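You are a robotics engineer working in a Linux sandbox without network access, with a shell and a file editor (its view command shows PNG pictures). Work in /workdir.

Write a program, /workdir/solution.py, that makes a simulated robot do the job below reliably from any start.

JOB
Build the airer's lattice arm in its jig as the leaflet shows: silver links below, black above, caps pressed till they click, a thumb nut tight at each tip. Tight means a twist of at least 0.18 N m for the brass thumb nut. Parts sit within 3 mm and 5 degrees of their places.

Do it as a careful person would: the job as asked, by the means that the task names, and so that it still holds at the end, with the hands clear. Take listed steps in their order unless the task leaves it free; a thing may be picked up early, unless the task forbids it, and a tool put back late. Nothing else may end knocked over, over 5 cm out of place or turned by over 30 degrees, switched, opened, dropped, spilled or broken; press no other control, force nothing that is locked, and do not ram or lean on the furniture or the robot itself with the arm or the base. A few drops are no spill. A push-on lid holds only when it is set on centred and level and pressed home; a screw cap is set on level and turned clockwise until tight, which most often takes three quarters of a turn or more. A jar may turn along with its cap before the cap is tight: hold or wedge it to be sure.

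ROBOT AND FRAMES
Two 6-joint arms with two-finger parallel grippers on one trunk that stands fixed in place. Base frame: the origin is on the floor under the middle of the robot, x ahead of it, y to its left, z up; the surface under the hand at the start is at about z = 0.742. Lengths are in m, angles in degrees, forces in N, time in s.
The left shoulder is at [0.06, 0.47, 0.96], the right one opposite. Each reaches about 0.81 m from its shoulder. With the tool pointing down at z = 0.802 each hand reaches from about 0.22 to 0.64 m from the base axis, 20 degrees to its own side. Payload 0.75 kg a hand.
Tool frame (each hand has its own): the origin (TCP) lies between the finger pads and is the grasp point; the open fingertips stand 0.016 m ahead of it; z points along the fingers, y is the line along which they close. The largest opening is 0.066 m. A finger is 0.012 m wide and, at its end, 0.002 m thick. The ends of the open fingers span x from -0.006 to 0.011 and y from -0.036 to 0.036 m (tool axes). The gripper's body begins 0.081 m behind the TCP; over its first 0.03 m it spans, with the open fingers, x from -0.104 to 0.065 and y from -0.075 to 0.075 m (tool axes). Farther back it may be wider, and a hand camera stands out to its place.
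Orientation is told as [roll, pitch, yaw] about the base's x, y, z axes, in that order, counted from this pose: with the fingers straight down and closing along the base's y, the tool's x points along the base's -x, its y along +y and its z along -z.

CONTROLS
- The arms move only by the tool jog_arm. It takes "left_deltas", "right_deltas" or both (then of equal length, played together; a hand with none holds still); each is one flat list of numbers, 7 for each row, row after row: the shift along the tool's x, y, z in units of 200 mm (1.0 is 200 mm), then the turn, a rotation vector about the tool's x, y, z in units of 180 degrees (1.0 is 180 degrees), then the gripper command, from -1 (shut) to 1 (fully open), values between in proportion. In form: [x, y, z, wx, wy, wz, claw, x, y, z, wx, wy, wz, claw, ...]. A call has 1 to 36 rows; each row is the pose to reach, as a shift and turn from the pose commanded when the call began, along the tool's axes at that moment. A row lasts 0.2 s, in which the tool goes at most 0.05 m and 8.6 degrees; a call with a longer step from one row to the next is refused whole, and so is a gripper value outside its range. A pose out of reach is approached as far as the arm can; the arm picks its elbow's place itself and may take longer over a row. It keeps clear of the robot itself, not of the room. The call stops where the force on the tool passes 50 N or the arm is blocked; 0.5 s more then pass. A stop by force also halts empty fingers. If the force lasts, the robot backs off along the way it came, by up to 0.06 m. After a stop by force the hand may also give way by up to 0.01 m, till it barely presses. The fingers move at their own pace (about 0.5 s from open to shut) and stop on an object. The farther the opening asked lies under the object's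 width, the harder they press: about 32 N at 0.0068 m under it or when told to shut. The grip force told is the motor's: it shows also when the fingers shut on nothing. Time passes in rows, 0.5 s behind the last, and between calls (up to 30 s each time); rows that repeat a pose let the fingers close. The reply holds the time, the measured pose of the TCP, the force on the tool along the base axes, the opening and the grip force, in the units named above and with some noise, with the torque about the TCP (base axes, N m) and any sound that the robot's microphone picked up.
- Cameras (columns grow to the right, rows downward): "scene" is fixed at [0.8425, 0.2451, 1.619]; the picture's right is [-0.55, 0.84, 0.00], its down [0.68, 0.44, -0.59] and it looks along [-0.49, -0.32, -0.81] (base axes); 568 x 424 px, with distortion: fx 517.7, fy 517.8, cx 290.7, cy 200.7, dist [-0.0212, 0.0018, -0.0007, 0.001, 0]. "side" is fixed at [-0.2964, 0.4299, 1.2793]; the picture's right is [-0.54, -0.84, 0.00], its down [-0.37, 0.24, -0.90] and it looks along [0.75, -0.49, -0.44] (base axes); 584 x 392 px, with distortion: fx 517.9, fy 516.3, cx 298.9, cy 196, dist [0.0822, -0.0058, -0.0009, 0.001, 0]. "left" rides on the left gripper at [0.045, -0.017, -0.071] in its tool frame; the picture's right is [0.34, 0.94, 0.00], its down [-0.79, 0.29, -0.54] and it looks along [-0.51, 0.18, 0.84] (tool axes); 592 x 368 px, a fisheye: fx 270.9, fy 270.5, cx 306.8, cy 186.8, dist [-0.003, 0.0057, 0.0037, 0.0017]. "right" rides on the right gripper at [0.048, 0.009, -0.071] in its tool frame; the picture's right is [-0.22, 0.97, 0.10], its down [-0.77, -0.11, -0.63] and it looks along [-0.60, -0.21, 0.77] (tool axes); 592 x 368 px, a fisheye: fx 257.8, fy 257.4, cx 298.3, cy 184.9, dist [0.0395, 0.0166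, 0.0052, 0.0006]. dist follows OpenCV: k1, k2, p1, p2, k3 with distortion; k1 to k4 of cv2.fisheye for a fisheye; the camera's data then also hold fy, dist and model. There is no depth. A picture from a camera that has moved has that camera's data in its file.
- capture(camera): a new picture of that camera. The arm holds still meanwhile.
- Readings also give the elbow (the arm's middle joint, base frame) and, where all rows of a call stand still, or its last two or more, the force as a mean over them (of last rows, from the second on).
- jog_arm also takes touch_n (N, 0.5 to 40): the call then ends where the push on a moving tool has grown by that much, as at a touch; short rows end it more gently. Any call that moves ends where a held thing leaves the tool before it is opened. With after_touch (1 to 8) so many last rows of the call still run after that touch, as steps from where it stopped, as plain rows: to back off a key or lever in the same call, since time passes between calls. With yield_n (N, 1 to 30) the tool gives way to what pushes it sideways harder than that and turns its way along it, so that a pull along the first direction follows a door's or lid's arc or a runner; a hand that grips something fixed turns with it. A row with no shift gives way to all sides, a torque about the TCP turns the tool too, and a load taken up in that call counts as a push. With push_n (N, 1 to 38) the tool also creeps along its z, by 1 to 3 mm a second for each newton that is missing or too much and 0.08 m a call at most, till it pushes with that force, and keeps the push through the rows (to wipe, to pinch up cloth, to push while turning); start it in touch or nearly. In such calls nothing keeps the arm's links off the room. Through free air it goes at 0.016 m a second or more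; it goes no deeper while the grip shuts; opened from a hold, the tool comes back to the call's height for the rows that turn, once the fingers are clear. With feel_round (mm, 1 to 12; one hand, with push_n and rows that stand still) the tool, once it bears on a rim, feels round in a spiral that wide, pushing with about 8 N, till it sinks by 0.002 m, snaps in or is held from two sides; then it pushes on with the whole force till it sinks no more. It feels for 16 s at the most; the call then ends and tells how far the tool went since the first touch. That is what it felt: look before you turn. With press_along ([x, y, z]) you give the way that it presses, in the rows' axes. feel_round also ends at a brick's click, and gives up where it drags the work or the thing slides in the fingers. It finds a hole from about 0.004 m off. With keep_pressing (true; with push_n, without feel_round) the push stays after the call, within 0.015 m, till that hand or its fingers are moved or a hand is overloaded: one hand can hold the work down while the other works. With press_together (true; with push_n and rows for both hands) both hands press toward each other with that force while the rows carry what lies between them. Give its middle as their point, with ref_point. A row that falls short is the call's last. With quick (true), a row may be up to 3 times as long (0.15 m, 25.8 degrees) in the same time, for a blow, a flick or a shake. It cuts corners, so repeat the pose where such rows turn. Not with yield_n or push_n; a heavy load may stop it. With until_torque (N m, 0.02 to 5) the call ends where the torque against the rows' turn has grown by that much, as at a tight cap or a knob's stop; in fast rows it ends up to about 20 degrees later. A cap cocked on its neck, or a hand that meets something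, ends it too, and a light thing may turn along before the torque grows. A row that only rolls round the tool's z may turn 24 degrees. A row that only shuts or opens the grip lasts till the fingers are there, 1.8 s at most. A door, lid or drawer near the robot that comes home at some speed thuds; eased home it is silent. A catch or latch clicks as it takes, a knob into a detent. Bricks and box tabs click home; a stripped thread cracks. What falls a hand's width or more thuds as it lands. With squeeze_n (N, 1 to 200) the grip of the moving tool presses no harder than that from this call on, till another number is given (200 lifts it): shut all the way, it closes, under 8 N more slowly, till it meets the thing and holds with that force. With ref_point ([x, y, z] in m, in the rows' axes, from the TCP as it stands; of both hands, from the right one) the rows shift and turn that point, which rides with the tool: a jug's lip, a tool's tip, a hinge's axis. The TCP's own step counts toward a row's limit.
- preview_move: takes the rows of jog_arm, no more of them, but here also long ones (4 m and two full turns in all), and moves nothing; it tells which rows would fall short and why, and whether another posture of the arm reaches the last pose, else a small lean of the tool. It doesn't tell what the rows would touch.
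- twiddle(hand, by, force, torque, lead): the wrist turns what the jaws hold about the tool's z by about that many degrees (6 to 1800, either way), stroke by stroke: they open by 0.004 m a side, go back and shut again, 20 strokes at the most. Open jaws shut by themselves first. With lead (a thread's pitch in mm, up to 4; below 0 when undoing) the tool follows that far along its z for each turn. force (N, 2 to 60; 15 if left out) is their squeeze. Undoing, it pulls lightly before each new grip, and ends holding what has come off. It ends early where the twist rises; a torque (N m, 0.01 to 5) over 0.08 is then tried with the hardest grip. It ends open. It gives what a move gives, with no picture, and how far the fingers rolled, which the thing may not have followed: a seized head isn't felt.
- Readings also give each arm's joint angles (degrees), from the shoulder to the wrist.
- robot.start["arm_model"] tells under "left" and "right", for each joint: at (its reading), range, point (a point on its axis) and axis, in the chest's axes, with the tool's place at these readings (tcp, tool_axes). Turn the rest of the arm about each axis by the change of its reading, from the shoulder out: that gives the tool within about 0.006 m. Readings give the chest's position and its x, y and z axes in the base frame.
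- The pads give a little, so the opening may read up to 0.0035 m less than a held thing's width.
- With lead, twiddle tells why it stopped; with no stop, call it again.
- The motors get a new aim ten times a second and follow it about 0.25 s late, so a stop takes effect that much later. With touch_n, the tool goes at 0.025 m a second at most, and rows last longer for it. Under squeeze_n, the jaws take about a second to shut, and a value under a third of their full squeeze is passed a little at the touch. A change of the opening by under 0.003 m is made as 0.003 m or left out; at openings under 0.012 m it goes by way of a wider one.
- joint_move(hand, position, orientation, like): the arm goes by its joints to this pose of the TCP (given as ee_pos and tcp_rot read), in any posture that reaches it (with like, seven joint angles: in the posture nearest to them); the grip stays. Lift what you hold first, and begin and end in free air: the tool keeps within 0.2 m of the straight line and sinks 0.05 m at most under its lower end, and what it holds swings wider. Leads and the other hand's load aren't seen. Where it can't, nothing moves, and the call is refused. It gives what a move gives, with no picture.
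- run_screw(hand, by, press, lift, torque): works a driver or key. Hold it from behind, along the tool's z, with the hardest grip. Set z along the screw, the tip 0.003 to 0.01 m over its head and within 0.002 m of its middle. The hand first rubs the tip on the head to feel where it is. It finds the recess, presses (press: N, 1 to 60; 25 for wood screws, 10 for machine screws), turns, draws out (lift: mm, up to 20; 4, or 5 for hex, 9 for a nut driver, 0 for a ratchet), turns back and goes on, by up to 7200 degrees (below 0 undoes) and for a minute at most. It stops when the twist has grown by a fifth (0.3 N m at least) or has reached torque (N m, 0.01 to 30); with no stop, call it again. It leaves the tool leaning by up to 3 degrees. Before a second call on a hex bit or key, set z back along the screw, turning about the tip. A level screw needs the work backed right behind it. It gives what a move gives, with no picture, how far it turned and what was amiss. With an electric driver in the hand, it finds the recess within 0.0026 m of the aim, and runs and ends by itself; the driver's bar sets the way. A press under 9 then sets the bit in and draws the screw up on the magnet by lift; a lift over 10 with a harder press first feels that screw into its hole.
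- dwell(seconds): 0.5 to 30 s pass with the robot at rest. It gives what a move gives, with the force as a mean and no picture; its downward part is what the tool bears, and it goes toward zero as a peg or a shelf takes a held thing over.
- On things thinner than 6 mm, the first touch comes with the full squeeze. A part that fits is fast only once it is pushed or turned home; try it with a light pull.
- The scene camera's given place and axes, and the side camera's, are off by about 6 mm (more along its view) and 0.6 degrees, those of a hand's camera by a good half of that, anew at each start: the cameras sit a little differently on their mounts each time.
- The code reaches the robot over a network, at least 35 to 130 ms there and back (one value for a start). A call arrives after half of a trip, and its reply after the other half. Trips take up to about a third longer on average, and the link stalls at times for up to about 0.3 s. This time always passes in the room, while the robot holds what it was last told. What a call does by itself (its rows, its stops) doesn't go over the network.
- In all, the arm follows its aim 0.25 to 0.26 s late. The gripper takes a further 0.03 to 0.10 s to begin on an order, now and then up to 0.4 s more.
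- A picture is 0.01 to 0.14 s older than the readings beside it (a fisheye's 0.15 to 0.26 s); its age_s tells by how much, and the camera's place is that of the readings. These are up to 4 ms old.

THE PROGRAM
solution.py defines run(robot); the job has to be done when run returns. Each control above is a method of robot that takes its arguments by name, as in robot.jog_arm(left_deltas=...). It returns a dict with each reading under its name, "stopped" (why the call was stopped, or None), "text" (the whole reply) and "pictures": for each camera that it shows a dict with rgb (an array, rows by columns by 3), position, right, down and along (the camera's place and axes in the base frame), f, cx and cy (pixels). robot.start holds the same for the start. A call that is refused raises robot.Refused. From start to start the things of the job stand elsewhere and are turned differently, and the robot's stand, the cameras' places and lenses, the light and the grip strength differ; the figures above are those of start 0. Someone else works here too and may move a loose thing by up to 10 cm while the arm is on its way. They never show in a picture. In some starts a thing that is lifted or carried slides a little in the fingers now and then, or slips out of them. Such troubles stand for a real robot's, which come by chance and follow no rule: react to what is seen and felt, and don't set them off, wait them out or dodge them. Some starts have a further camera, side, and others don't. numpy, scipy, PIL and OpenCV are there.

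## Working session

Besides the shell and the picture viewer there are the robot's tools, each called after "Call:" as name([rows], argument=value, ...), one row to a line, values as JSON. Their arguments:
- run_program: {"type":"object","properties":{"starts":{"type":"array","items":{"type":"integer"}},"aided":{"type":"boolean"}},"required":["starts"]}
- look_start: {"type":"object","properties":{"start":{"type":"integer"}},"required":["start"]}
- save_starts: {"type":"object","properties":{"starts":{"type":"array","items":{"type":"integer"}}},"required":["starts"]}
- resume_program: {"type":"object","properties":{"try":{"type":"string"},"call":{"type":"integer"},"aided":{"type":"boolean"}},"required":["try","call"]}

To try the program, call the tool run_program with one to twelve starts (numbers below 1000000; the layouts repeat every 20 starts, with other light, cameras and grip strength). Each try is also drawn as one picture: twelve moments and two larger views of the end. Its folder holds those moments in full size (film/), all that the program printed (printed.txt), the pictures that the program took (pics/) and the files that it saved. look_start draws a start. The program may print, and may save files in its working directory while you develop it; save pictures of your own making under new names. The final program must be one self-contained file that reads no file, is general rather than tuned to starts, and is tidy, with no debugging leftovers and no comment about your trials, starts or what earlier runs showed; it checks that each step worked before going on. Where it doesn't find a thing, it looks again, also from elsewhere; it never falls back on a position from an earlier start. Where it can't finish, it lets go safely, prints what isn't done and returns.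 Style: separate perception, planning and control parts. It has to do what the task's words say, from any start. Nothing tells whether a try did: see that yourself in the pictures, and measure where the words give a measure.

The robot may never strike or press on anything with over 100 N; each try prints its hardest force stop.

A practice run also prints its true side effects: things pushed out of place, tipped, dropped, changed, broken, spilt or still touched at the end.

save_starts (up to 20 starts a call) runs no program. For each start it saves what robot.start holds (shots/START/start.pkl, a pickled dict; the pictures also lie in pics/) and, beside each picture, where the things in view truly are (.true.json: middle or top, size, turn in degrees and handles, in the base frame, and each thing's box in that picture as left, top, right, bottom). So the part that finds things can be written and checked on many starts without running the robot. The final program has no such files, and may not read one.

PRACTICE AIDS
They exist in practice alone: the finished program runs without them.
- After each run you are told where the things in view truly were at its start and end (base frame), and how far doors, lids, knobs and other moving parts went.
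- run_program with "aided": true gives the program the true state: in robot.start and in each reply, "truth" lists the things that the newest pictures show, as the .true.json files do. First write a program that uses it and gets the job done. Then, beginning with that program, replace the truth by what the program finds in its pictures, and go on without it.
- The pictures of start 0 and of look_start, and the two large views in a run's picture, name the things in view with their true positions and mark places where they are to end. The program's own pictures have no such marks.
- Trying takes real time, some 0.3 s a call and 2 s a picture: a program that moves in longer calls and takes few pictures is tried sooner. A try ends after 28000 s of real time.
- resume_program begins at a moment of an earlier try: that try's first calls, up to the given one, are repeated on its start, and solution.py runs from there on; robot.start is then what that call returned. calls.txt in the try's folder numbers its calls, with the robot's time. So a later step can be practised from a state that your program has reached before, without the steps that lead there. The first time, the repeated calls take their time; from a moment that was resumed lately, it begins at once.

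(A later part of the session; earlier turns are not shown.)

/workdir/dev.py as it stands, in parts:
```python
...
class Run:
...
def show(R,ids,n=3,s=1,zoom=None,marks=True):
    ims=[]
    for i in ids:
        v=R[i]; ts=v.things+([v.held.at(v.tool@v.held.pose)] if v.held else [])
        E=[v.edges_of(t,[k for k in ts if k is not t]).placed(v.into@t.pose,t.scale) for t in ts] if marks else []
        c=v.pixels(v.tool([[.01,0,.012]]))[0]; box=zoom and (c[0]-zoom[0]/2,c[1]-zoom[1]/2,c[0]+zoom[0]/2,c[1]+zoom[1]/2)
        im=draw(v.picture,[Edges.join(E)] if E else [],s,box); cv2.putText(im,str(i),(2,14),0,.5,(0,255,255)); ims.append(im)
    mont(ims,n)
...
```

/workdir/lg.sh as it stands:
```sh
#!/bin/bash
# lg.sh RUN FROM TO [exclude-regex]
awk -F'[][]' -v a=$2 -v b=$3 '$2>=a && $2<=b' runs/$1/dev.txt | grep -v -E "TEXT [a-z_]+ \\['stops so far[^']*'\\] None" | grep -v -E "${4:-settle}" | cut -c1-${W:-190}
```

```bash
cd /workdir && ./lg.sh 020_start14 596 665 "settle|sink" | head -70; grep -m1 "\[597\] TEXT" runs/020_start14/dev.txt
```

```text
[596]   press 30 [4.03 5.56 1.24] [10.4 12.5 28.6]
[597] TEXT jog_arm ['stops so far: 1, the hardest at 50 N', 'stopped in row 1 (right hand): the force on the tool passed its limit at 50 N (the readings are from after the stop); the command
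[597] !!! TROUBLE the right hand was stopped: stopped in row 1 (right hand): the force on the tool passed its limit at 50 N (the readings are from after the stop); the commanded pose is now 
[605] look right True 147 1.0 [-0.05  0.15  0.41] [ 0.03  0.05 -0.  ]
[607] look right True 179 0.91 [-0.24  0.1   0.21] [ 0.02 -0.    0.02]
[610] look left True 193 0.89 [-0.11 -0.05  0.21] [-0.02 -0.01 -0.03]
[613] look right True 231 0.84 [0.01 0.03 0.16] [ 0.01 -0.03  0.04]
[616] look left True 185 0.95 [0.26 0.15 0.01] [ 0.04 -0.02  0.03]
[619] look right True 96 0.98 [-0.01 -0.87 -0.1 ] [-0.18  0.   -0.05]
[622] look left True 139 0.99 [ 0.1   0.4  -0.02] [ 0.09 -0.02 -0.04]
[625] look right True 276 0.9 [ 0.08 -0.24 -0.02] [-0.04  0.02 -0.01]
[628] look left True 101 0.94 [ 0.14  0.42 -0.13] [0.09 0.03 0.08]
[631] look right False 276 0.9 [-0.  0.  0.] [-0. -0.  0.]
[631] GONE thumb nut (-137.6 -204.5 -6.2 y-0.0 t0.0) False
[634] look left True 64 0.82 [ 0.02 -0.06  0.05] [-0.03 -0.01  0.01]
[637] look right True 90 0.99 [-0.18  0.43  0.04] [0.07 0.04 0.12]
[640] look left True 44 1.0 [-0.   -0.02  0.01] [-0.  0. -0.]
[640] === PLAN cap right 4.6 lean 30 [-4.16  0.   20.18] True (-182.4 3.9 -17.8 y63.7 t0.0) (46.9 0.1 20.9 y60.0 t0.0)
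[643] look right True 126 0.91 [ 0.38 -0.19  0.4 ] [-0.04 -0.09 -0.01]
[643] confirm cap 28 1.0 [ 0.04 -0.01 -0.11] [ 1.01 -1.03 -0.  ] [-0. -0. -0.] 0.82
[646] look right False 41 0.51 [-0. -0.  0.] [-0. -0.  0.]
[646] confirm cap 56 0.97 [-0.52  0.54 -0.39] [ 0.18 -0.08 -0.01] [-0. -0. -0.] 0.76
[650] shut 13.0 14.1 [ 0.14  0.1  -0.09]
[652] look right False 33 0.42 [-0. -0.  0.] [0. 0. 0.]
[652] track 25 0.96 [-1.07  0.03  0.  ] | slid 25 0.96 [-0.76 -0.01  0.13] [-0.   -0.68  0.  ] 
[656] look right True 58 0.95 [-0.03  0.18  0.06] [ 0.03  0.01 -0.01]
[656] track 22 0.88 [0.04 0.08 0.  ] | slid 22 0.88 [ 0.17 -0.   -0.21] [-0.   -1.78  0.  ] 
[664] left 13.6 entry 10.3
[597] TEXT jog_arm ['stops so far: 1, the hardest at 50 N', 'stopped in row 1 (right hand): the force on the tool passed its limit at 50 N (the readings are from after the stop); the commanded pose is now the measured one'] stopped in row 1 (right hand): the force on the tool passed its limit at 50 N (the readings are from after the stop); the commanded pose is now the measured one
```

```bash
cd /workdir && cat > t45.py <<'E'
from dev import *
R=Run('020_start14'); show(R,[605,607,625,631,656,666],n=2,s=1.3)
E
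python t45.py
```

```text
(no output)
```

View /workdir/v/a.png

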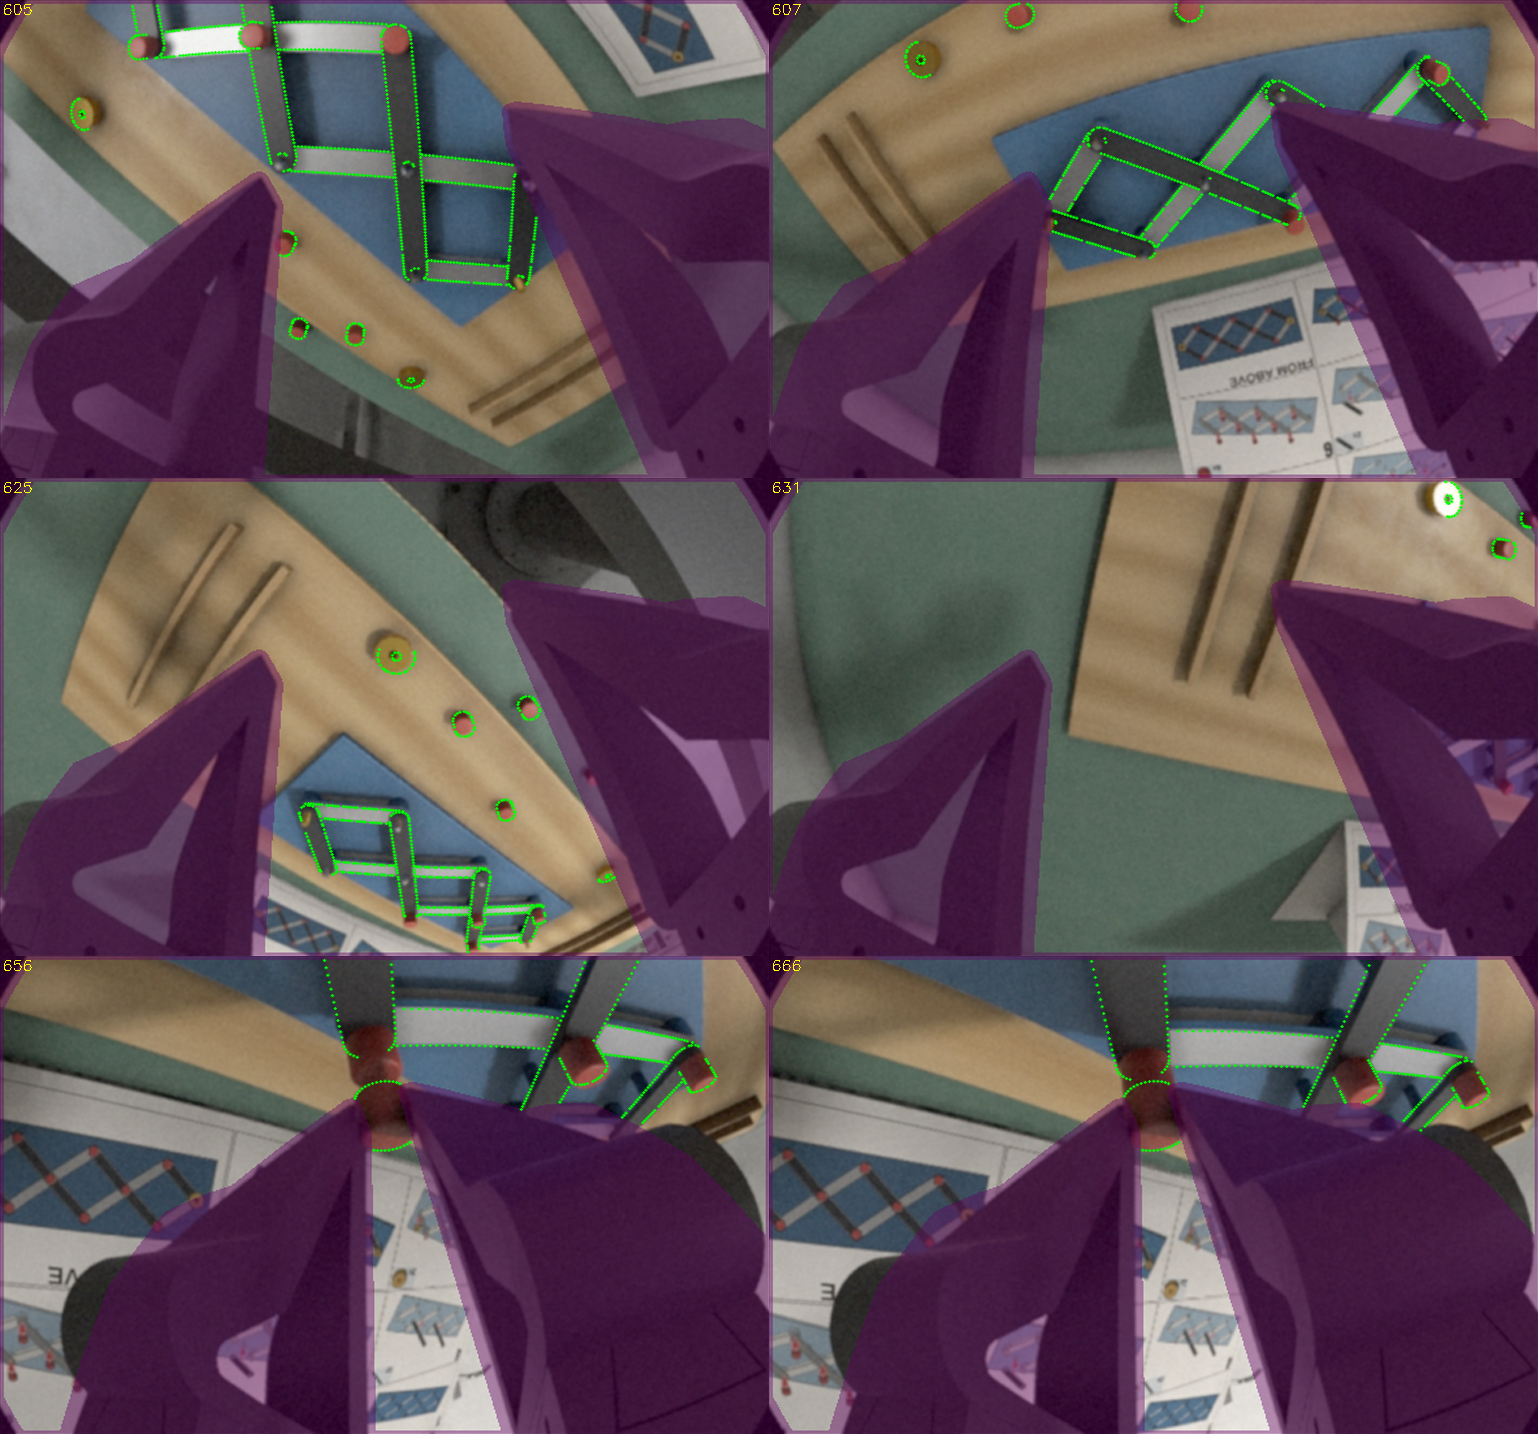

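```bash
cd /workdir && cat src/10_edges.py src/20_vision.py src/22_calib.py
```

```text
# =============================================================================
# Shapes of the things
# =============================================================================

# The qualities of a colour (see qualities()).  An edge's contrast tells which of
# them are higher inside the outline than outside.
LIGHT, BLUE, RED, BRASS, GREY = np.eye(5)


class Edges:
    """Points on outlines, with the direction along and out of each, and its contrast."""

    def __init__(self, points, along, outward, contrast):
        self.points = np.asarray(points, float)
        self.along = np.broadcast_to(np.asarray(along, float), self.points.shape)
        self.outward = np.broadcast_to(np.asarray(outward, float), self.points.shape)
        self.contrast = np.broadcast_to(contrast, (len(self.points), len(LIGHT)))

    def __len__(self):
        return len(self.points)

    def __getitem__(self, chosen):
        return Edges(self.points[chosen], self.along[chosen], self.outward[chosen], self.contrast[chosen])

    def placed(self, pose, scale=1.0):
        return Edges(pose(self.points * scale), self.along @ pose.R.T, self.outward @ pose.R.T, self.contrast)

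    @staticmethod
    def join(parts):
        return Edges(*(np.concatenate([getattr(part, name) for part in parts])
                       for name in ("points", "along", "outward", "contrast")))

    @staticmethod
    def line(a, b, outward, contrast, count):
        a, b = np.asarray(a, float), np.asarray(b, float)
        shares = (np.arange(count)[:, None] + 0.5) / count
        return Edges(a + shares * (b - a), unit(b - a), outward, contrast)

    @staticmethod
    def arc(centre, radius, contrast, count, first=0.0, sweep=2 * np.pi):
        angle = first + sweep * (np.arange(count) + 0.5) / count
        radial = np.c_[np.cos(angle), np.sin(angle), np.zeros(count)]
        return Edges(np.asarray(centre) + radius * radial, np.cross(UP, radial), radial, contrast)


# =============================================================================
# Perception: pictures and the fitting of outlines
# =============================================================================

class Picture:
    """One picture, its lens and the place that the robot tells for the camera."""

    def __init__(self, data, white=(1, 1, 1)):
        self.focal = np.array([data["f"], data.get("fy", data["f"])])
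        self.centre = np.array([data["cx"], data["cy"]])
        self.fisheye = data.get("model") == "fisheye"
        self.dist = np.array(data.get("dist", np.zeros(5)), float)
        u, _, vt = np.linalg.svd(np.c_[data["right"], data["down"], data["along"]])
        self.told = Pose(data["position"], u @ vt)
        self.rgb = cv2.GaussianBlur(np.asarray(data["rgb"], np.float32), (0, 0), 0.7) / np.float32(white)
        self.white = white  # dbg
        self.usable = np.zeros(self.rgb.shape[:2], np.uint8)
        self.usable[3:-3, 3:-3] = 1
        if self.fisheye:
            self._cut_dark_corners()

    def _cut_dark_corners(self):
        rows, columns = np.indices(self.usable.shape)
        radius = np.hypot(columns - self.centre[0], rows - self.centre[1])
        lit = radius[self.rgb.max(2) > 20]
        if lit.size:
            self.usable[radius > np.percentile(lit, 99.9) - 5] = 0

    def project(self, points):
        """Pixels of points that are given in the camera's frame."""
        xy, z = points[..., :2], points[..., 2]
        if self.fisheye:
            off_axis = np.maximum(norm(xy), 1e-9)
            angle = np.arctan2(off_axis, z)
            bend = np.polyval(np.r_[self.dist[::-1], 1], np.minimum(angle, 1.5) ** 2)
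            flat = xy * (angle * bend / off_axis)[..., None]
        else:
            k1, k2, p1, p2, k3 = self.dist
            flat = xy / np.maximum(z, 1e-3)[..., None]
            x, y = np.moveaxis(np.clip(flat, -1, 1), -1, 0)
            r2 = x * x + y * y
            flat = flat * (1 + r2 * (k1 + r2 * (k2 + r2 * k3)))[..., None] + np.stack(
                [2 * p1 * x * y + p2 * (r2 + 2 * x * x), p1 * (r2 + 2 * y * y) + 2 * p2 * x * y], -1)
        return flat * self.focal + self.centre

    def cover(self, points, margin=3):
        """Marks what lies behind a convex body (camera frame) as hidden, with a margin in pixels."""
        hull = cv2.convexHull(np.round(self.project(points)).astype(np.int32))
        cv2.fillConvexPoly(self.usable, hull, 0)
        cv2.polylines(self.usable, [hull], True, 0, 2 * margin + 1)

    def shows(self, pixels):
        return sample(self.usable, pixels, cv2.INTER_NEAREST) > 0


def sample(image, pixels, mode=cv2.INTER_LINEAR):
    """The image's values at an array of pixels."""
    flat = np.clip(pixels, -9, 9999).reshape(-1, 2).astype(np.float32)
    count = len(flat)
    block = np.resize(flat, (count // 512 + 1, 512, 2))
    values = cv2.remap(image, block, None, mode, borderMode=cv2.BORDER_REPLICATE)
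    return values.reshape((-1,) + image.shape[2:])[:count].reshape(pixels.shape[:-1] + image.shape[2:])


def edge_pixels(picture, edges, points=None):
    """Pixels of edges (camera frame), and the directions there from inside to outside."""
    points = edges.points if points is None else points
    pixels = picture.project(points)
    along = unit(picture.project(points + 1e-4 * edges.along) - pixels)
    across = np.stack([along[..., 1], -along[..., 0]], -1)
    outward = picture.project(points + 1e-4 * edges.outward) - pixels
    return pixels, across * np.where(np.sum(across * outward, -1) < 0, -1, 1)[..., None]


def qualities(rgb):
    """How light, blue, red, brassy and grey colours are; only the first depends on the light."""
    r, g, b = np.moveaxis(np.log(rgb + 5), -1, 0)
    tint = r - 2 * g + b
    return np.stack([(r + g + b) / 3, b - r, tint, g - b, -np.hypot(b - r, tint)], -1)


def edge_support(picture, edges, points, width):
    """For each placing of the edges' points, the summed evidence in the picture."""
    pixels, across = edge_pixels(picture, edges, points)
    inside, outside = (qualities(sample(picture.rgb, pixels + k * across)) for k in (-width, width))
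    strength = np.sum((inside - outside) * edges.contrast, -1)
    return np.sum(np.tanh(strength / 0.4) * picture.shows(pixels), -1)


def measure_edges(picture, edges, reach):
    """Seeks each edge within reach (pixels): where it is, its normal, and whether found."""
    pixels, across = edge_pixels(picture, edges)
    offsets = np.arange(-reach - 3, reach + 3.01, 0.5)
    line = pixels[:, None] + offsets[:, None] * across[:, None]
    side = (across[:, ::-1] * [1, -1])[:, None]
    profile = sum(sample(picture.rgb, line + k * side) for k in (-1, 0, 1)) / 3
    looks = qualities(profile)
    strength = np.sum(np.maximum((looks[:, :-6] - looks[:, 6:]) * edges.contrast[:, None], -0.05), -1)
    change = profile[:, :-6] - profile[:, 6:]
    offsets = offsets[3:-3]
    rows = np.arange(len(pixels))
    nearness = np.exp(-0.5 * (offsets / reach) ** 2) * (abs(offsets) <= reach)
    best = np.argmax(strength * nearness, 1)
    slope = np.sum((profile[:, 1:-5] - profile[:, 5:-1]) * unit(change[rows, best])[:, None], -1)
    close = abs(np.arange(len(offsets)) - best[:, None]) <= 2
    peak = np.argmax(np.where(close, slope, -np.inf), 1)
    before, top, after = (slope[rows, peak + k] for k in (-1, 0, 1))
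    fraction = np.clip(0.5 * (after - before) / np.maximum(2 * top - before - after, 1e-6), -1, 1)
    seen = pixels + (offsets[peak] + 0.5 * fraction)[:, None] * across
    found = (strength[rows, best] > 0.1) & (top > 4) & picture.shows(pixels) & picture.shows(seen)
    return seen, across, found


class Fit:
    """The parameters that lay a model's edges on the edges in pictures.

    model(x) lists (picture, edges in that camera's frame), and spread tells how
    far x may be from zero, as standard deviations or as a covariance.
    """

    EDGE_NOISE = 0.7

    def __init__(self, model, spread, reaches=(6, 3, 2), start=None):
        spread = np.asarray(spread, float)
        prior = np.diag(spread ** -2) if spread.ndim == 1 else np.linalg.inv(spread)
        self.x = np.zeros(len(prior)) if start is None else np.array(start, float)
        for reach in reaches:
            self._improve(model, prior, reach)

    def _improve(self, model, prior, reach):
        placed = model(self.x)
        seen, across, found = (np.concatenate(column) for column in
                               zip(*(measure_edges(picture, edges, reach) for picture, edges in placed)))

        def misses(x):
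            pixels = np.concatenate([picture.project(edges.points) for picture, edges in model(x)])
            return np.sum((pixels - seen) * across, -1)

        miss, slopes = jacobian(misses, self.x, np.full(len(self.x), 1e-5))
        step = np.zeros(len(self.x))
        for tolerance in np.geomspace(reach, max(0.5, reach / 5), 6):
            weight = found / (1 + ((miss + slopes @ step) / tolerance) ** 2) ** 2 / self.EDGE_NOISE ** 2
            self.information = (slopes.T * weight) @ slopes
            self.covariance = np.linalg.inv(self.information + prior)
            step = -self.covariance @ ((slopes.T * weight) @ miss + prior @ self.x)
        self.x = self.x + step
        self.miss = miss + slopes @ step
        self.agrees = found & (abs(self.miss) < 1.0)
        self.shown = np.concatenate([picture.shows(picture.project(edges.points)) for picture, edges in placed])
        self.count = int(self.agrees.sum())
        self.share = self.count / max(1, self.shown.sum())


# =============================================================================
# Perception: the jig, and where the hands and their cameras truly are
# =============================================================================

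class View:
    """A picture with the true pose of its camera and, for a hand's camera, of the tool."""

    def __init__(self, picture, camera, tool=None):
        self.picture, self.camera, self.tool = picture, camera, tool
        self.into = camera.inverse()

    def pixels(self, points):
        return self.picture.project(self.into(points))

    def shows(self, points):
        return self.picture.shows(self.pixels(points))

    def looks(self, points):
        return qualities(sample(self.picture.rgb, self.pixels(points)))

    def without(self, things):
        """A copy of the view in which the things count as hidden."""
        picture = copy.copy(self.picture)
        picture.usable = picture.usable.copy()
        for thing in things:
            for solid in thing.shape.solids:
                rim = solid.rim(GREY, 4 * MM).points
                corners = thing.point(np.r_[rim, rim - (solid.high - solid.low) * UP])
                if self.shows(corners).any():
                    picture.cover(self.into(corners), margin=1)
        return View(picture, self.camera, self.tool)

    def edges_of(self, thing, screens=()):
        """The thing's edges, in its own frame, that this view should show."""
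        edges = thing.shape.edges(thing.local(self.camera.p))
        pixels = self.pixels(thing.point(edges.points))
        apart = np.diff(np.cumsum(norm(np.diff(pixels, axis=0, prepend=0))) // 2.5, prepend=0) > 0
        edges = edges[apart & self.picture.shows(pixels)]
        points = thing.point(edges.points)
        hidden = np.zeros(len(edges), bool)
        for other in [thing, *screens]:
            if other.pose.tilt < 30 * DEG:
                hidden |= other.hides(points, self.camera.p, -0.3 * MM if other is thing else 0.8 * MM)
        return edges[~hidden]


def best_nudge(view, edges, pivot, covariance):
    """The shift and turn about the pivot that lay the edges best on the picture."""
    seen = edges.placed(view.into)
    return seek(lambda points, stage: edge_support(view.picture, seen, view.into(points), (7, 4, 2)[stage]),
                edges.points, pivot, covariance)


def find_jig(views, level):
    """The jig's rough pose: the blue oblong with less blue all round it."""
    cell = 4 * MM
    xs, ys = np.arange(0.15, 0.8, cell), np.arange(-0.5, 0.5, cell)
    points = grid(xs, ys, [level]).reshape(len(xs), len(ys), 3)
    blue, seen = 0, 0
    for view in views:
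        looks, shown = view.looks(points) @ BLUE, view.shows(points)
        if shown.any():
            blue = blue + shown * np.clip((looks - np.percentile(looks[shown], 60) - 0.2) / 0.3, 0, 1)
            seen = seen + shown
    blue = np.float32(blue / np.maximum(seen, 1))
    offsets = grid(np.arange(-45, 46) * cell, np.arange(-65, 66) * cell, [0]).reshape(91, 131, 3)
    best, pose = 0.4, None
    for yaw in np.arange(-24, 25, 2) * DEG:
        beyond = np.max((abs(offsets @ rot_z(yaw)) - JIG.half)[..., :2], -1)
        inside, around = beyond < 0, (beyond > 0) & (beyond < 0.035)
        score = cv2.filter2D(blue, -1, np.float32(inside / inside.sum() - around / around.sum()))
        if score.max() > best:
            best, pose = score.max(), Pose(points.reshape(-1, 3)[score.argmax()], rot_z(yaw))
    return pose


class Calibration:
    """The jig's pose and scale and both arms' errors, fitted to all sightings of the jig.

    An arm's errors are the shift and tilt of its base, each joint's offset and
    gain, and the shift and tilt of its tool.  From here on, poses are in the
    jig's frame.
    """

    JIG_SPREAD = np.r_[0.02, 0.02, 0.012, 2 * DEG, 0.06]
    ARM_SPREAD = np.r_[[1 * MM] * 3, [0.25 * DEG] * 2, np.array([1, 0.6, 0.6, 3, 3, 3]) * DEG,
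                       [0.004] * 6, [0.6 * MM] * 3, [0.3 * DEG] * 2]
    SCATTER = np.diag(np.repeat([0.3 * MM, 0.08 * DEG], 3) ** 2)
    ERRORS = {"left": slice(5, 27), "right": slice(27, 49)}

    def __init__(self, arms):
        self.arms, self.rough_jig = arms, Pose()
        self.mounts, self.lenses = {}, {}
        self.sightings = []
        self.x = np.zeros(49)
        self.refit()

    @property
    def scale(self):
        return 1 + self.x[4]

    @property
    def jig(self):
        return Thing(JIG, Pose(), self.scale)

    def base(self, x=None):
        """The pose of the robot's base frame."""
        x = self.x if x is None else x
        return self.rough_jig.nudged(np.r_[x[:3], 0, 0, x[3]]).inverse()

    def _errors(self, side, x):
        errors = (self.x if x is None else x)[self.ERRORS[side]]
        shoulder = Pose(self.arms[side].shoulder)
        base = self.base(x) @ shoulder.nudged(np.r_[errors[:5], 0]) @ shoulder.inverse()
        return base, errors[5:11], 1 + errors[11:17], Pose().nudged(np.r_[errors[17:], 0])

    def tool(self, side, joints, x=None):
        """The tool's true pose at these readings of the joints."""
        base, offsets, gains, flange = self._errors(side, x)
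        return base @ self.arms[side].pose(joints * gains + offsets) @ flange

    def joints(self, side, tool):
        """The readings of the joints at which the tool truly has this pose."""
        base, offsets, gains, flange = self._errors(side, None)
        return (self.arms[side].joints(base.inverse() @ tool @ flange.inverse()) - offsets) / gains

    def in_sight(self, side, points):
        """Whether points of the tool's frame are all in the picture of the hand's camera."""
        return View(self.lenses[side], self.mounts[side]).shows(points).all()

    def _in_jig(self, side, joints, seen):
        """The step from a camera's pose over the unscaled jig to the expected one, with its derivatives."""
        def miss(x):
            camera = self.tool(side, joints, x) @ self.mounts[side]
            return seen.step_to(Pose(camera.p / (1 + x[4]), camera.R))
        return jacobian(miss, self.x, np.full(len(self.x), 1e-5))

    def _covariance(self, slide):
        """The parameters' covariance if the jig may have slid about that far on the table."""
        covariance = np.linalg.inv(self.information)
        covariance[:4, :4] += np.diag(np.array([slide, slide, 0, slide / JIG.half[1]]) ** 2)
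        return covariance

    def loosen(self, slide):
        self.information = np.linalg.inv(self._covariance(slide))
        self.pull = self.information @ self.x

    def expect(self, side, joints, slide):
        """The camera's pose over the unscaled jig, and the covariance of its error."""
        camera = self.tool(side, joints) @ self.mounts[side]
        pose = Pose(camera.p / self.scale, camera.R)
        slopes = self._in_jig(side, joints, pose)[1]
        return pose, slopes @ self._covariance(slide) @ slopes.T + self.SCATTER

    def add(self, side, joints, seen, information):
        weight = np.linalg.solve(np.eye(6) + information @ self.SCATTER, information)
        self.sightings.append((side, joints, seen, weight))
        self._absorb(self.sightings[-1:])

    def refit(self):
        """Takes all sightings in anew, starting from the present estimate."""
        self.information = np.diag(np.r_[self.JIG_SPREAD, self.ARM_SPREAD, self.ARM_SPREAD] ** -2.0)
        self.pull = np.zeros(len(self.x))
        self._absorb(self.sightings)

    def _absorb(self, sightings):
        for side, joints, seen, weight in sightings:
            miss, slopes = self._in_jig(side, joints, seen)
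            self.information += slopes.T @ weight @ slopes
            self.pull += slopes.T @ weight @ (slopes @ self.x - miss)
        self.x = np.linalg.solve(self.information, self.pull)


class HandCamera:
    """Turns a hand camera's pictures into views, and calibrates itself on the way."""

    MOUNT_SPREAD = np.r_[2 * MM, 2 * MM, 5 * MM, [0.35 * DEG] * 3]
    FULL_OPENING = 0.066

    def __init__(self, side, start, calibration):
        self.side, self.calibration = side, calibration
        calibration.lenses[side] = Picture(start["pictures"][side])
        self.told_mount = calibration.arms[side].read_pose(start).inverse() @ calibration.lenses[side].told
        calibration.mounts[side] = self.told_mount
        self.finger_pictures = []
        self.whites = []

    def view(self, data, joints, opening, things, held=None):
        """held is the thing in the fingers, with its pose in the tool's frame."""
        if opening > self.FULL_OPENING - 0.5 * MM and len(self.finger_pictures) < 5:
            self.finger_pictures.append((Picture(data), Fingers.edges(opening)))
            self._fit_mount()
        mount = self.calibration.mounts[self.side]
        picture = Picture(data, np.median(self.whites, 0) if self.whites else (1, 1, 1))
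        for hull in Fingers.hulls(opening):
            picture.cover(mount.inverse()(hull))
        if held:
            things = [*things, Thing(held.shape, self.calibration.tool(self.side, joints) @ held.pose, held.scale)]
        sighted = self._sight_jig(picture, joints, things, 0) or self._sight_jig(picture, joints, things, 6 * MM)
        self.saw_jig = sighted is not None  # dbg
        camera = sighted or self.calibration.tool(self.side, joints) @ mount
        view = View(picture, camera, camera @ mount.inverse())
        if sighted and len(self.whites) < 6:
            self._note_white(View(Picture(data), camera), view)
        return view

    def _fit_mount(self):
        """Finds the camera's place on the hand from the outlines of the open fingers."""
        steps = np.arange(-7, 7.1) * MM
        shifts = grid(steps, steps, 2.2 * steps)
        support = 0
        for picture, edges in self.finger_pictures[-3:]:
            seen = edges[::2].placed(self.told_mount.inverse())
            support = support + edge_support(picture, seen, seen.points - shifts[:, None], 3)

        def model(x):
            into = (self.told_mount @ Pose().nudged(x)).inverse()
            return [(picture, edges.placed(into)) for picture, edges in self.finger_pictures]

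        fit = Fit(model, self.MOUNT_SPREAD, (4, 2), np.r_[shifts[np.argmax(support)], 0, 0, 0])
        self.calibration.mounts[self.side] = self.told_mount @ Pose().nudged(fit.x)
        self.calibration.refit()

    def _sight_jig(self, picture, joints, things, slide):
        """The camera's pose by the jig's outlines, or None if too little of them shows."""
        expected, covariance = self.calibration.expect(self.side, joints, slide)

        def scaled(pose):
            return Pose(pose.p * self.calibration.scale, pose.R)

        def visible(step):
            return View(picture, scaled(expected.nudged(step))).edges_of(self.calibration.jig, things)

        step, stages = np.zeros(6), [(4, 2)]
        least_count, least_share = (90, 0.8) if slide else (40, 0.6)
        doubt = np.sqrt(np.trace(covariance[3:, 3:]) + np.trace(covariance[:3, :3]) / expected.p[2] ** 2)
        if doubt > 0.8 * DEG and len(visible(step)) > least_count:
            edges = visible(step)
            nudge = best_nudge(View(picture, expected), edges[::len(edges) // 120 + 1], expected.p, covariance)
            step, stages = -np.r_[rot(-nudge[3:]) @ nudge[:3], nudge[3:]], [(8, 5), (3, 2)]
        for reaches in stages:
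            edges = visible(step)
            if len(edges) < least_count:
                return None
            fit = Fit(lambda x: [(picture, edges.placed(expected.nudged(x).inverse()))], covariance, reaches, step)
            step = fit.x
        self.fit = fit  # dbg
        if fit.share < least_share or step @ np.linalg.solve(covariance, step) > 60:
            return None
        unpulled = np.linalg.solve(fit.information + 1e-3 * np.linalg.inv(covariance),
                                   np.linalg.solve(fit.covariance, step))
        if slide:
            dbg('JIG SLID', step[:3] * 1e3, step[3:] / DEG)
            self.calibration.loosen(slide)
        self.calibration.add(self.side, joints, expected.nudged(unpulled), fit.information)
        return scaled(expected.nudged(step))

    def _note_white(self, raw, view):
        """Notes the colour cast, which shows on the jig's white stripes."""
        points = np.concatenate([np.linspace(a, b, 11)[3:-3] for a, b in spans(SILVER_SEATS)])
        points = self.calibration.jig.point(points + JIG.stripe_top * UP)
        colours = sample(raw.picture.rgb, raw.pixels(points))[view.shows(points)]
        colours = colours[colours.max(1) < 240]
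        if len(colours) > 3:
            self.whites.append(np.median(colours / colours.mean(1, keepdims=True), 0))
```

```bash
cd /workdir && W=170 ./lg.sh 020_start11 170 262 "settle|look" | head -75; echo; W=170 ./lg.sh 020_start10 320 395 "settle|look" | head -70
```

```text
[173] shut 13.7 15.1 [-0.89  0.94 -0.38]
[175] track 71 0.86 [-0.01  0.08 -0.01] | slid 72 0.86 [-0.11  0.    0.42] [ 0.   -0.3   0.06] 
[179] track 72 0.87 [ 0.08  0.03 -0.  ] | slid 73 0.87 [ 0.07 -0.01  0.11] [-0.    0.08 -0.15] 
[183]   sink [-1.03  0.97 -6.04] [ 0.44  0.26 -0.09] [-1.1  0.9  2.3]
[184]   sink [-0.7   0.23 -3.47] [ 0.2   0.12 -0.1 ] [-1.   1.2  2. ]
[185]   sink [-0.45 -0.15 -2.36] [ 0.14  0.08 -0.1 ] [-1.1  0.8  1.4]
[186]   sink [ 0.16 -0.67 -0.25] [-0.07 -0.05 -0.08] [-3.1  3.5  2.3]
[187]   sink [ 0.06 -0.49 -0.22] [-0.02 -0.02 -0.08] [-1.4  3.1  5. ]
[188]   sink [-0.06 -0.25 -0.21] [ 0.06  0.01 -0.09] [-1.5  3.7  7. ]
[189]   sink [-0.14 -0.18 -0.21] [ 0.07  0.02 -0.09] [-4.6  6.7  9.9]
[189] left 0.2 entry 4.0
[198] identify short silver link [(103, 0.47, '(-138.1 134.2 7.6 y90.1 t7.2)'), (136, 0.63, '(-135.5 132.4 0.3 y90.2 t0.1)'), (133, 0.62, '(-135.5 132.2 0.2 y90.2 t0.0)')
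[198]   colour 0.64 (-135.5 132.2 0.2 y90.2 t0.0)
[198] === PLAN short silver link right 1.2 lean 10 [-0.9   0.   13.29] True (-135.5 132.2 0.2 y90.2 t0.0) (-22.8 -135.7 12.9 y-50.0 t0.0)
[202] confirm short silver link 69 0.62 [0.1  0.01 0.13] [ 0.23 -1.77 -0.01] [-0.   0.  -0.1] 0.7
[205] confirm short silver link 74 0.64 [-0.1  -1.82  0.22] [ 0.55  0.56 -0.01] [-0.    0.   -0.17] 0.54
[208] shut 13.7 15.1 [ 0.04 -0.08  1.18]
[210] track 34 0.47 [-0.19 -0.5  -0.  ] | slid 35 0.49 [ 0.21 -0.14  2.81] [0.02 2.42 0.26] 
[214] track 31 0.42 [ 0.09 -0.02 -0.  ] | slid 28 0.39 [-1.06 -0.14  2.46] [-0.    3.88  0.01] 
[218]   sink [-0.98 -1.02 -6.67] [-0.19  0.05 -0.14] [-1.7 -1.6 10.6]
[219]   sink [-1.22 -1.16 -6.68] [-0.25  0.11 -0.16] [-1.2 -1.1 10.8]
[220]   sink [-1.2  -1.24 -6.77] [-0.2   0.06 -0.14] [-5.2 -4.4 10.3]
[220] left 6.8 entry 4.2
[222] track 32 0.44 [ 0.02  0.   -0.  ] | slid 27 0.38 [-1.52 -0.08  2.37] [-0.    3.61 -0.01] 
[225]   sink [-0.52 -0.4  -6.95] [ 0.28  0.08 -0.25] [-4.7 -5.2  9.5]
[226]   sink [-1.47 -0.84 -6.99] [ 0.17  0.25 -0.28] [-6.3 -5.3 12.4]
[227]   sink [-2.08 -1.34 -7.  ] [ 0.16  0.32 -0.01] [-5.8 -5.1 12.7]
[227] left 7.0 entry 4.2
[229] track 35 0.49 [-0.06 -0.01 -0.  ] | slid 23 0.33 [-1.34 -0.1   2.2 ] [-0.    3.71 -0.  ] 
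[231]   sink [-0.85 -0.69 -6.99] [ 0.15 -0.36 -0.16] [-6.3 -4.3  7.5]
[232]   sink [-1.03 -0.78 -7.05] [ 0.25 -0.38 -0.07] [-5.8 -6.2  7.6]
[233]   sink [-2.74 -2.24 -6.95] [ 0.15 -0.26  0.02] [-5.2 -6.3 10.5]
[233] left 6.9 entry 4.2
[235] track 33 0.45 [ 0.06  0.1  -0.  ] | slid 26 0.36 [-1.29 -0.21  2.74] [-0.01  3.6  -0.07] 
[240]   sink [-0.18 -0.37 -6.8 ] [ 0.81 -0.47  0.01] [-5.5 -4.6  9. ]
[241]   sink [-0.84 -0.66 -6.81] [ 0.72 -0.28  0.04] [-5.  -3.4 10.6]
[242]   sink [-1.35 -1.06 -6.83] [ 0.67 -0.14  0.03] [-5.4 -5.  13.5]
[242] left 6.8 entry 4.2
[242] !!! TROUBLE the short silver link did not go down in its place
[246]   sink [ -0.19  -0.46 -10.16] [ 0.23  0.13 -0.15] [-2.3 -5.6  1.6]
[247]   sink [ 0.42  0.66 -7.08] [ 0.61 -0.   -0.05] [-3.8 -9.7  1.4]
[248]   sink [ 0.14 -0.08 -3.85] [ 0.53  0.03 -0.02] [-2.1 -5.4  0.5]
[249]   sink [-0.17 -0.43 -1.62] [0.47 0.06 0.06] [-3.4 -5.   2.2]
[250]   sink [ 0.15 -0.28 -0.88] [0.54 0.01 0.05] [ -4.9 -10.1   3.2]
[251]   sink [-0.38 -1.24 -1.03] [0.53 0.   0.03] [ -6.  -12.9   3.5]
[252]   sink [-0.49 -1.27 -1.  ] [0.5  0.02 0.04] [-2.  -5.1  4. ]
[253]   sink [-0.48 -1.34 -0.92] [0.49 0.03 0.04] [ -4.  -11.5   6.7]
[262] follow short silver link (-136.0 126.0 7.7 y90.0 t0.0) 0.5

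[324] shut 14.0 15.2 [0.4  0.37 0.44]
[326] track 45 0.54 [0.05 0.67 0.01] | slid 52 0.57 [-2.14 -0.12 -1.72] [-0.   -1.67 -0.23] 
[330] track 51 0.55 [-0.04 -0.04 -0.  ] | slid 54 0.53 [ 3.11  0.   -0.06] [0.   0.24 0.  ] 
[332]   sink [ -0.73  -1.36 -16.64] [-0.5   0.08  0.06] [-1.8 -3.3  1.1]
[333]   sink [ -0.35  -0.49 -13.76] [-0.27 -0.12  0.07] [-7.  -7.6  0.7]
[334]   sink [  0.04  -0.24 -12.33] [-0.16 -0.24  0.06] [-9.2 -9.9  0.5]
[335]   sink [  0.04  -0.24 -12.33] [-0.16 -0.24  0.06] [-7.3 -9.3  0.5]
[336]   sink [ -0.07  -0.35 -12.16] [-0.16 -0.24  0.06] [-7.6 -8.6  2.5]
[337]   sink [ -0.29  -0.63 -11.99] [-0.21 -0.2   0.06] [-6.9 -7.7  4.7]
[337] left 12.0 entry 14.0
[339] track 49 0.53 [ 0.02 -0.01 -0.  ] | slid 53 0.57 [-1.39  0.01  0.06] [-0.   -0.59 -0.11] 
[344]   sink [ -1.1   -1.55 -13.2 ] [-0.    0.02  0.08] [-7.9 -9.7  0.1]
[345]   sink [ -0.66  -1.28 -12.07] [ 0.16 -0.24  0.09] [-6.6 -7.5  2.1]
[346]   sink [ -0.19  -0.94 -11.6 ] [ 0.27 -0.34  0.08] [-6.9 -8.9  3.1]
[347]   sink [ -0.31  -0.89 -11.52] [ 0.26 -0.35  0.13] [-7.5 -7.8  3.9]
[348]   sink [ -1.3   -1.73 -11.49] [ 0.14 -0.26  0.1 ] [-8.2 -8.5  6.5]
[348] left 11.5 entry 14.0
[350] track 50 0.54 [ 0.02  0.06 -0.  ] | slid 53 0.59 [-2.2  -0.01 -0.01] [-0.   -0.59 -0.02] 
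[357]   sink [ -0.27  -0.15 -17.37] [-0.04 -0.26 -0.24] [-1.1 -1.6  2.5]
[358]   sink [ -0.82  -0.34 -16.14] [-0.12 -0.17 -0.21] [-1.5 -2.1  1.2]
[359]   sink [ -0.9   -0.32 -16.06] [-0.13 -0.17 -0.21] [-1.4 -1.5  1.7]
[360]   sink [ -0.8    0.03 -14.18] [-0.04 -0.25 -0.25] [-3.3 -3.   2. ]
[361]   sink [ -0.8    0.04 -14.09] [-0.04 -0.25 -0.25] [-0.6  0.2  1.7]
[362]   sink [ -1.12  -0.24 -14.15] [-0.12 -0.18 -0.24] [0.5 1.4 2.1]
[363]   sink [ -0.34   0.08 -11.31] [ 0.06 -0.4  -0.25] [-4.3 -5.3  4.5]
[364]   sink [ -0.9   -0.45 -11.35] [-0.08 -0.23 -0.24] [4.  3.2 5. ]
[365]   sink [ -0.89  -0.45 -11.26] [-0.08 -0.23 -0.24] [-0.7 -1.6  2.9]
[366]   sink [ -1.01  -0.46 -11.24] [-0.1  -0.21 -0.24] [-4.9 -5.3  6.1]
[366] left 11.2 entry 14.0
[368] track 52 0.57 [0.   0.03 0.  ] | slid 55 0.6 [-1.2   0.02 -0.08] [ 0.   -0.19 -0.02] 
[384]   sink [ -1.     0.29 -16.23] [-0.3   0.04 -0.08] [-0.1  0.2  1.9]
[385]   sink [ -1.02   0.29 -14.33] [-0.26  0.   -0.07] [-3.3 -4.4  2.4]
[386]   sink [ -1.63  -0.46 -14.01] [-0.41  0.19 -0.07] [3.  3.4 2.5]
[387]   sink [ -2.02  -0.77 -13.8 ] [-0.56  0.32 -0.06] [1.5 2.  2.9]
[388]   sink [ -2.22  -0.83 -11.72] [-0.55  0.32 -0.05] [1.6 1.  2.6]
[389]   sink [ -2.1   -0.72 -11.15] [-0.5   0.27 -0.05] [0.6 0.3 1.8]
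[390]   sink [ -2.2   -0.63 -11.33] [-0.5   0.28 -0.05] [0.6 1.3 2.9]
[391]   sink [ -1.5   -1.42 -11.21] [-0.87 -0.07  0.03] [-3.6 -3.9  3.8]
[392]   sink [ -1.5   -1.42 -11.21] [-0.87 -0.07  0.03] [-3.9 -3.7  4.2]
[392] left 11.2 entry 14.0
[392] !!! TROUBLE the long black link did not go down in its place
```

```bash
cd /workdir && W=200 ./lg.sh 020_start10 290 326 "settle|sink"; W=200 ./lg.sh 020_start11 190 212 "settle|sink";  cat > t45.py <<'E'
from dev import *
R=Run(sys.argv[1]); ids=[int(a) for a in sys.argv[2:]]
show(R,[min(R.K,key=lambda k:abs(k-i)) for i in ids],n=2,s=1.4)
E
python t45.py 020_start11 195 198 202 205 210 214
```

```text
[298] left -0.7 entry 14.1
[303] look right True 147 0.86 [-0.08  0.1  -0.2 ] [0.04 0.04 0.02]
[306] look left True 160 1.0 [-0.06 -0.04  0.01] [-0.01 -0.   -0.02]
[306] SEATED (259, 0.93, array([ 0.74,  1.18, -0.03]), array([-0.35, -0.25, -0.08])) (266, 0.93, array([ 0.65,  1.07, -0.01]), array([-0.01,  0.  , -0.05]))
[306] SNAP 5
[306] === PLAN long black link right 0.5 lean 5 [-35.9    0.    13.01] True (-19.9 -318.3 6.8 y95.7 t0.0) (0.3 -55.6 17.0 y50.1 t0.0)
[309] look right True 171 0.89 [-0.06  0.09  0.05] [-0.01 -0.01  0.04]
[309] confirm long black link 114 0.7 [ 0.   -0.15  0.05] [ 0.24 -2.44  0.  ] [-0.    0.    0.04] 0.82
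[313] look right True 92 0.67 [-0.04 -0.02 -0.  ] [-0.02 -0.01  0.01]
[313] confirm long black link 122 0.73 [-0.15  0.8   0.21] [-0.03 -0.28  0.01] [-0.    0.    0.03] 0.82
[324] shut 14.0 15.2 [0.4  0.37 0.44]
[326] look right False 66 0.67 [-0.  0. -0.] [-0.  0.  0.]
[326] track 45 0.54 [0.05 0.67 0.01] | slid 52 0.57 [-2.14 -0.12 -1.72] [-0.   -1.67 -0.23] 
[195] look left True 157 0.99 [ 0.11 -0.   -0.39] [-0.01  0.11  0.03]
[198] look left True 60 1.0 [-0.38  0.04  0.13] [ 0.    0.07 -0.01]
[198] identify short silver link [(103, 0.47, '(-138.1 134.2 7.6 y90.1 t7.2)'), (136, 0.63, '(-135.5 132.4 0.3 y90.2 t0.1)'), (133, 0.62, '(-135.5 132.2 0.2 y90.2 t0.0)')]
[198]   colour 0.64 (-135.5 132.2 0.2 y90.2 t0.0)
[198] === PLAN short silver link right 1.2 lean 10 [-0.9   0.   13.29] True (-135.5 132.2 0.2 y90.2 t0.0) (-22.8 -135.7 12.9 y-50.0 t0.0)
[202] look right True 141 0.97 [-0.13 -0.06 -0.06] [0.01 0.01 0.  ]
[202] confirm short silver link 69 0.62 [0.1  0.01 0.13] [ 0.23 -1.77 -0.01] [-0.   0.  -0.1] 0.7
[205] look right True 116 0.87 [ 0.22 -0.15 -0.03] [-0.01  0.01 -0.02]
[205] confirm short silver link 74 0.64 [-0.1  -1.82  0.22] [ 0.55  0.56 -0.01] [-0.    0.   -0.17] 0.54
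[208] shut 13.7 15.1 [ 0.04 -0.08  1.18]
[210] look right True 119 0.89 [ 0.44 -0.04  0.2 ] [-0.   -0.02 -0.  ]
[210] track 34 0.47 [-0.19 -0.5  -0.  ] | slid 35 0.49 [ 0.21 -0.14  2.81] [0.02 2.42 0.26] 
```

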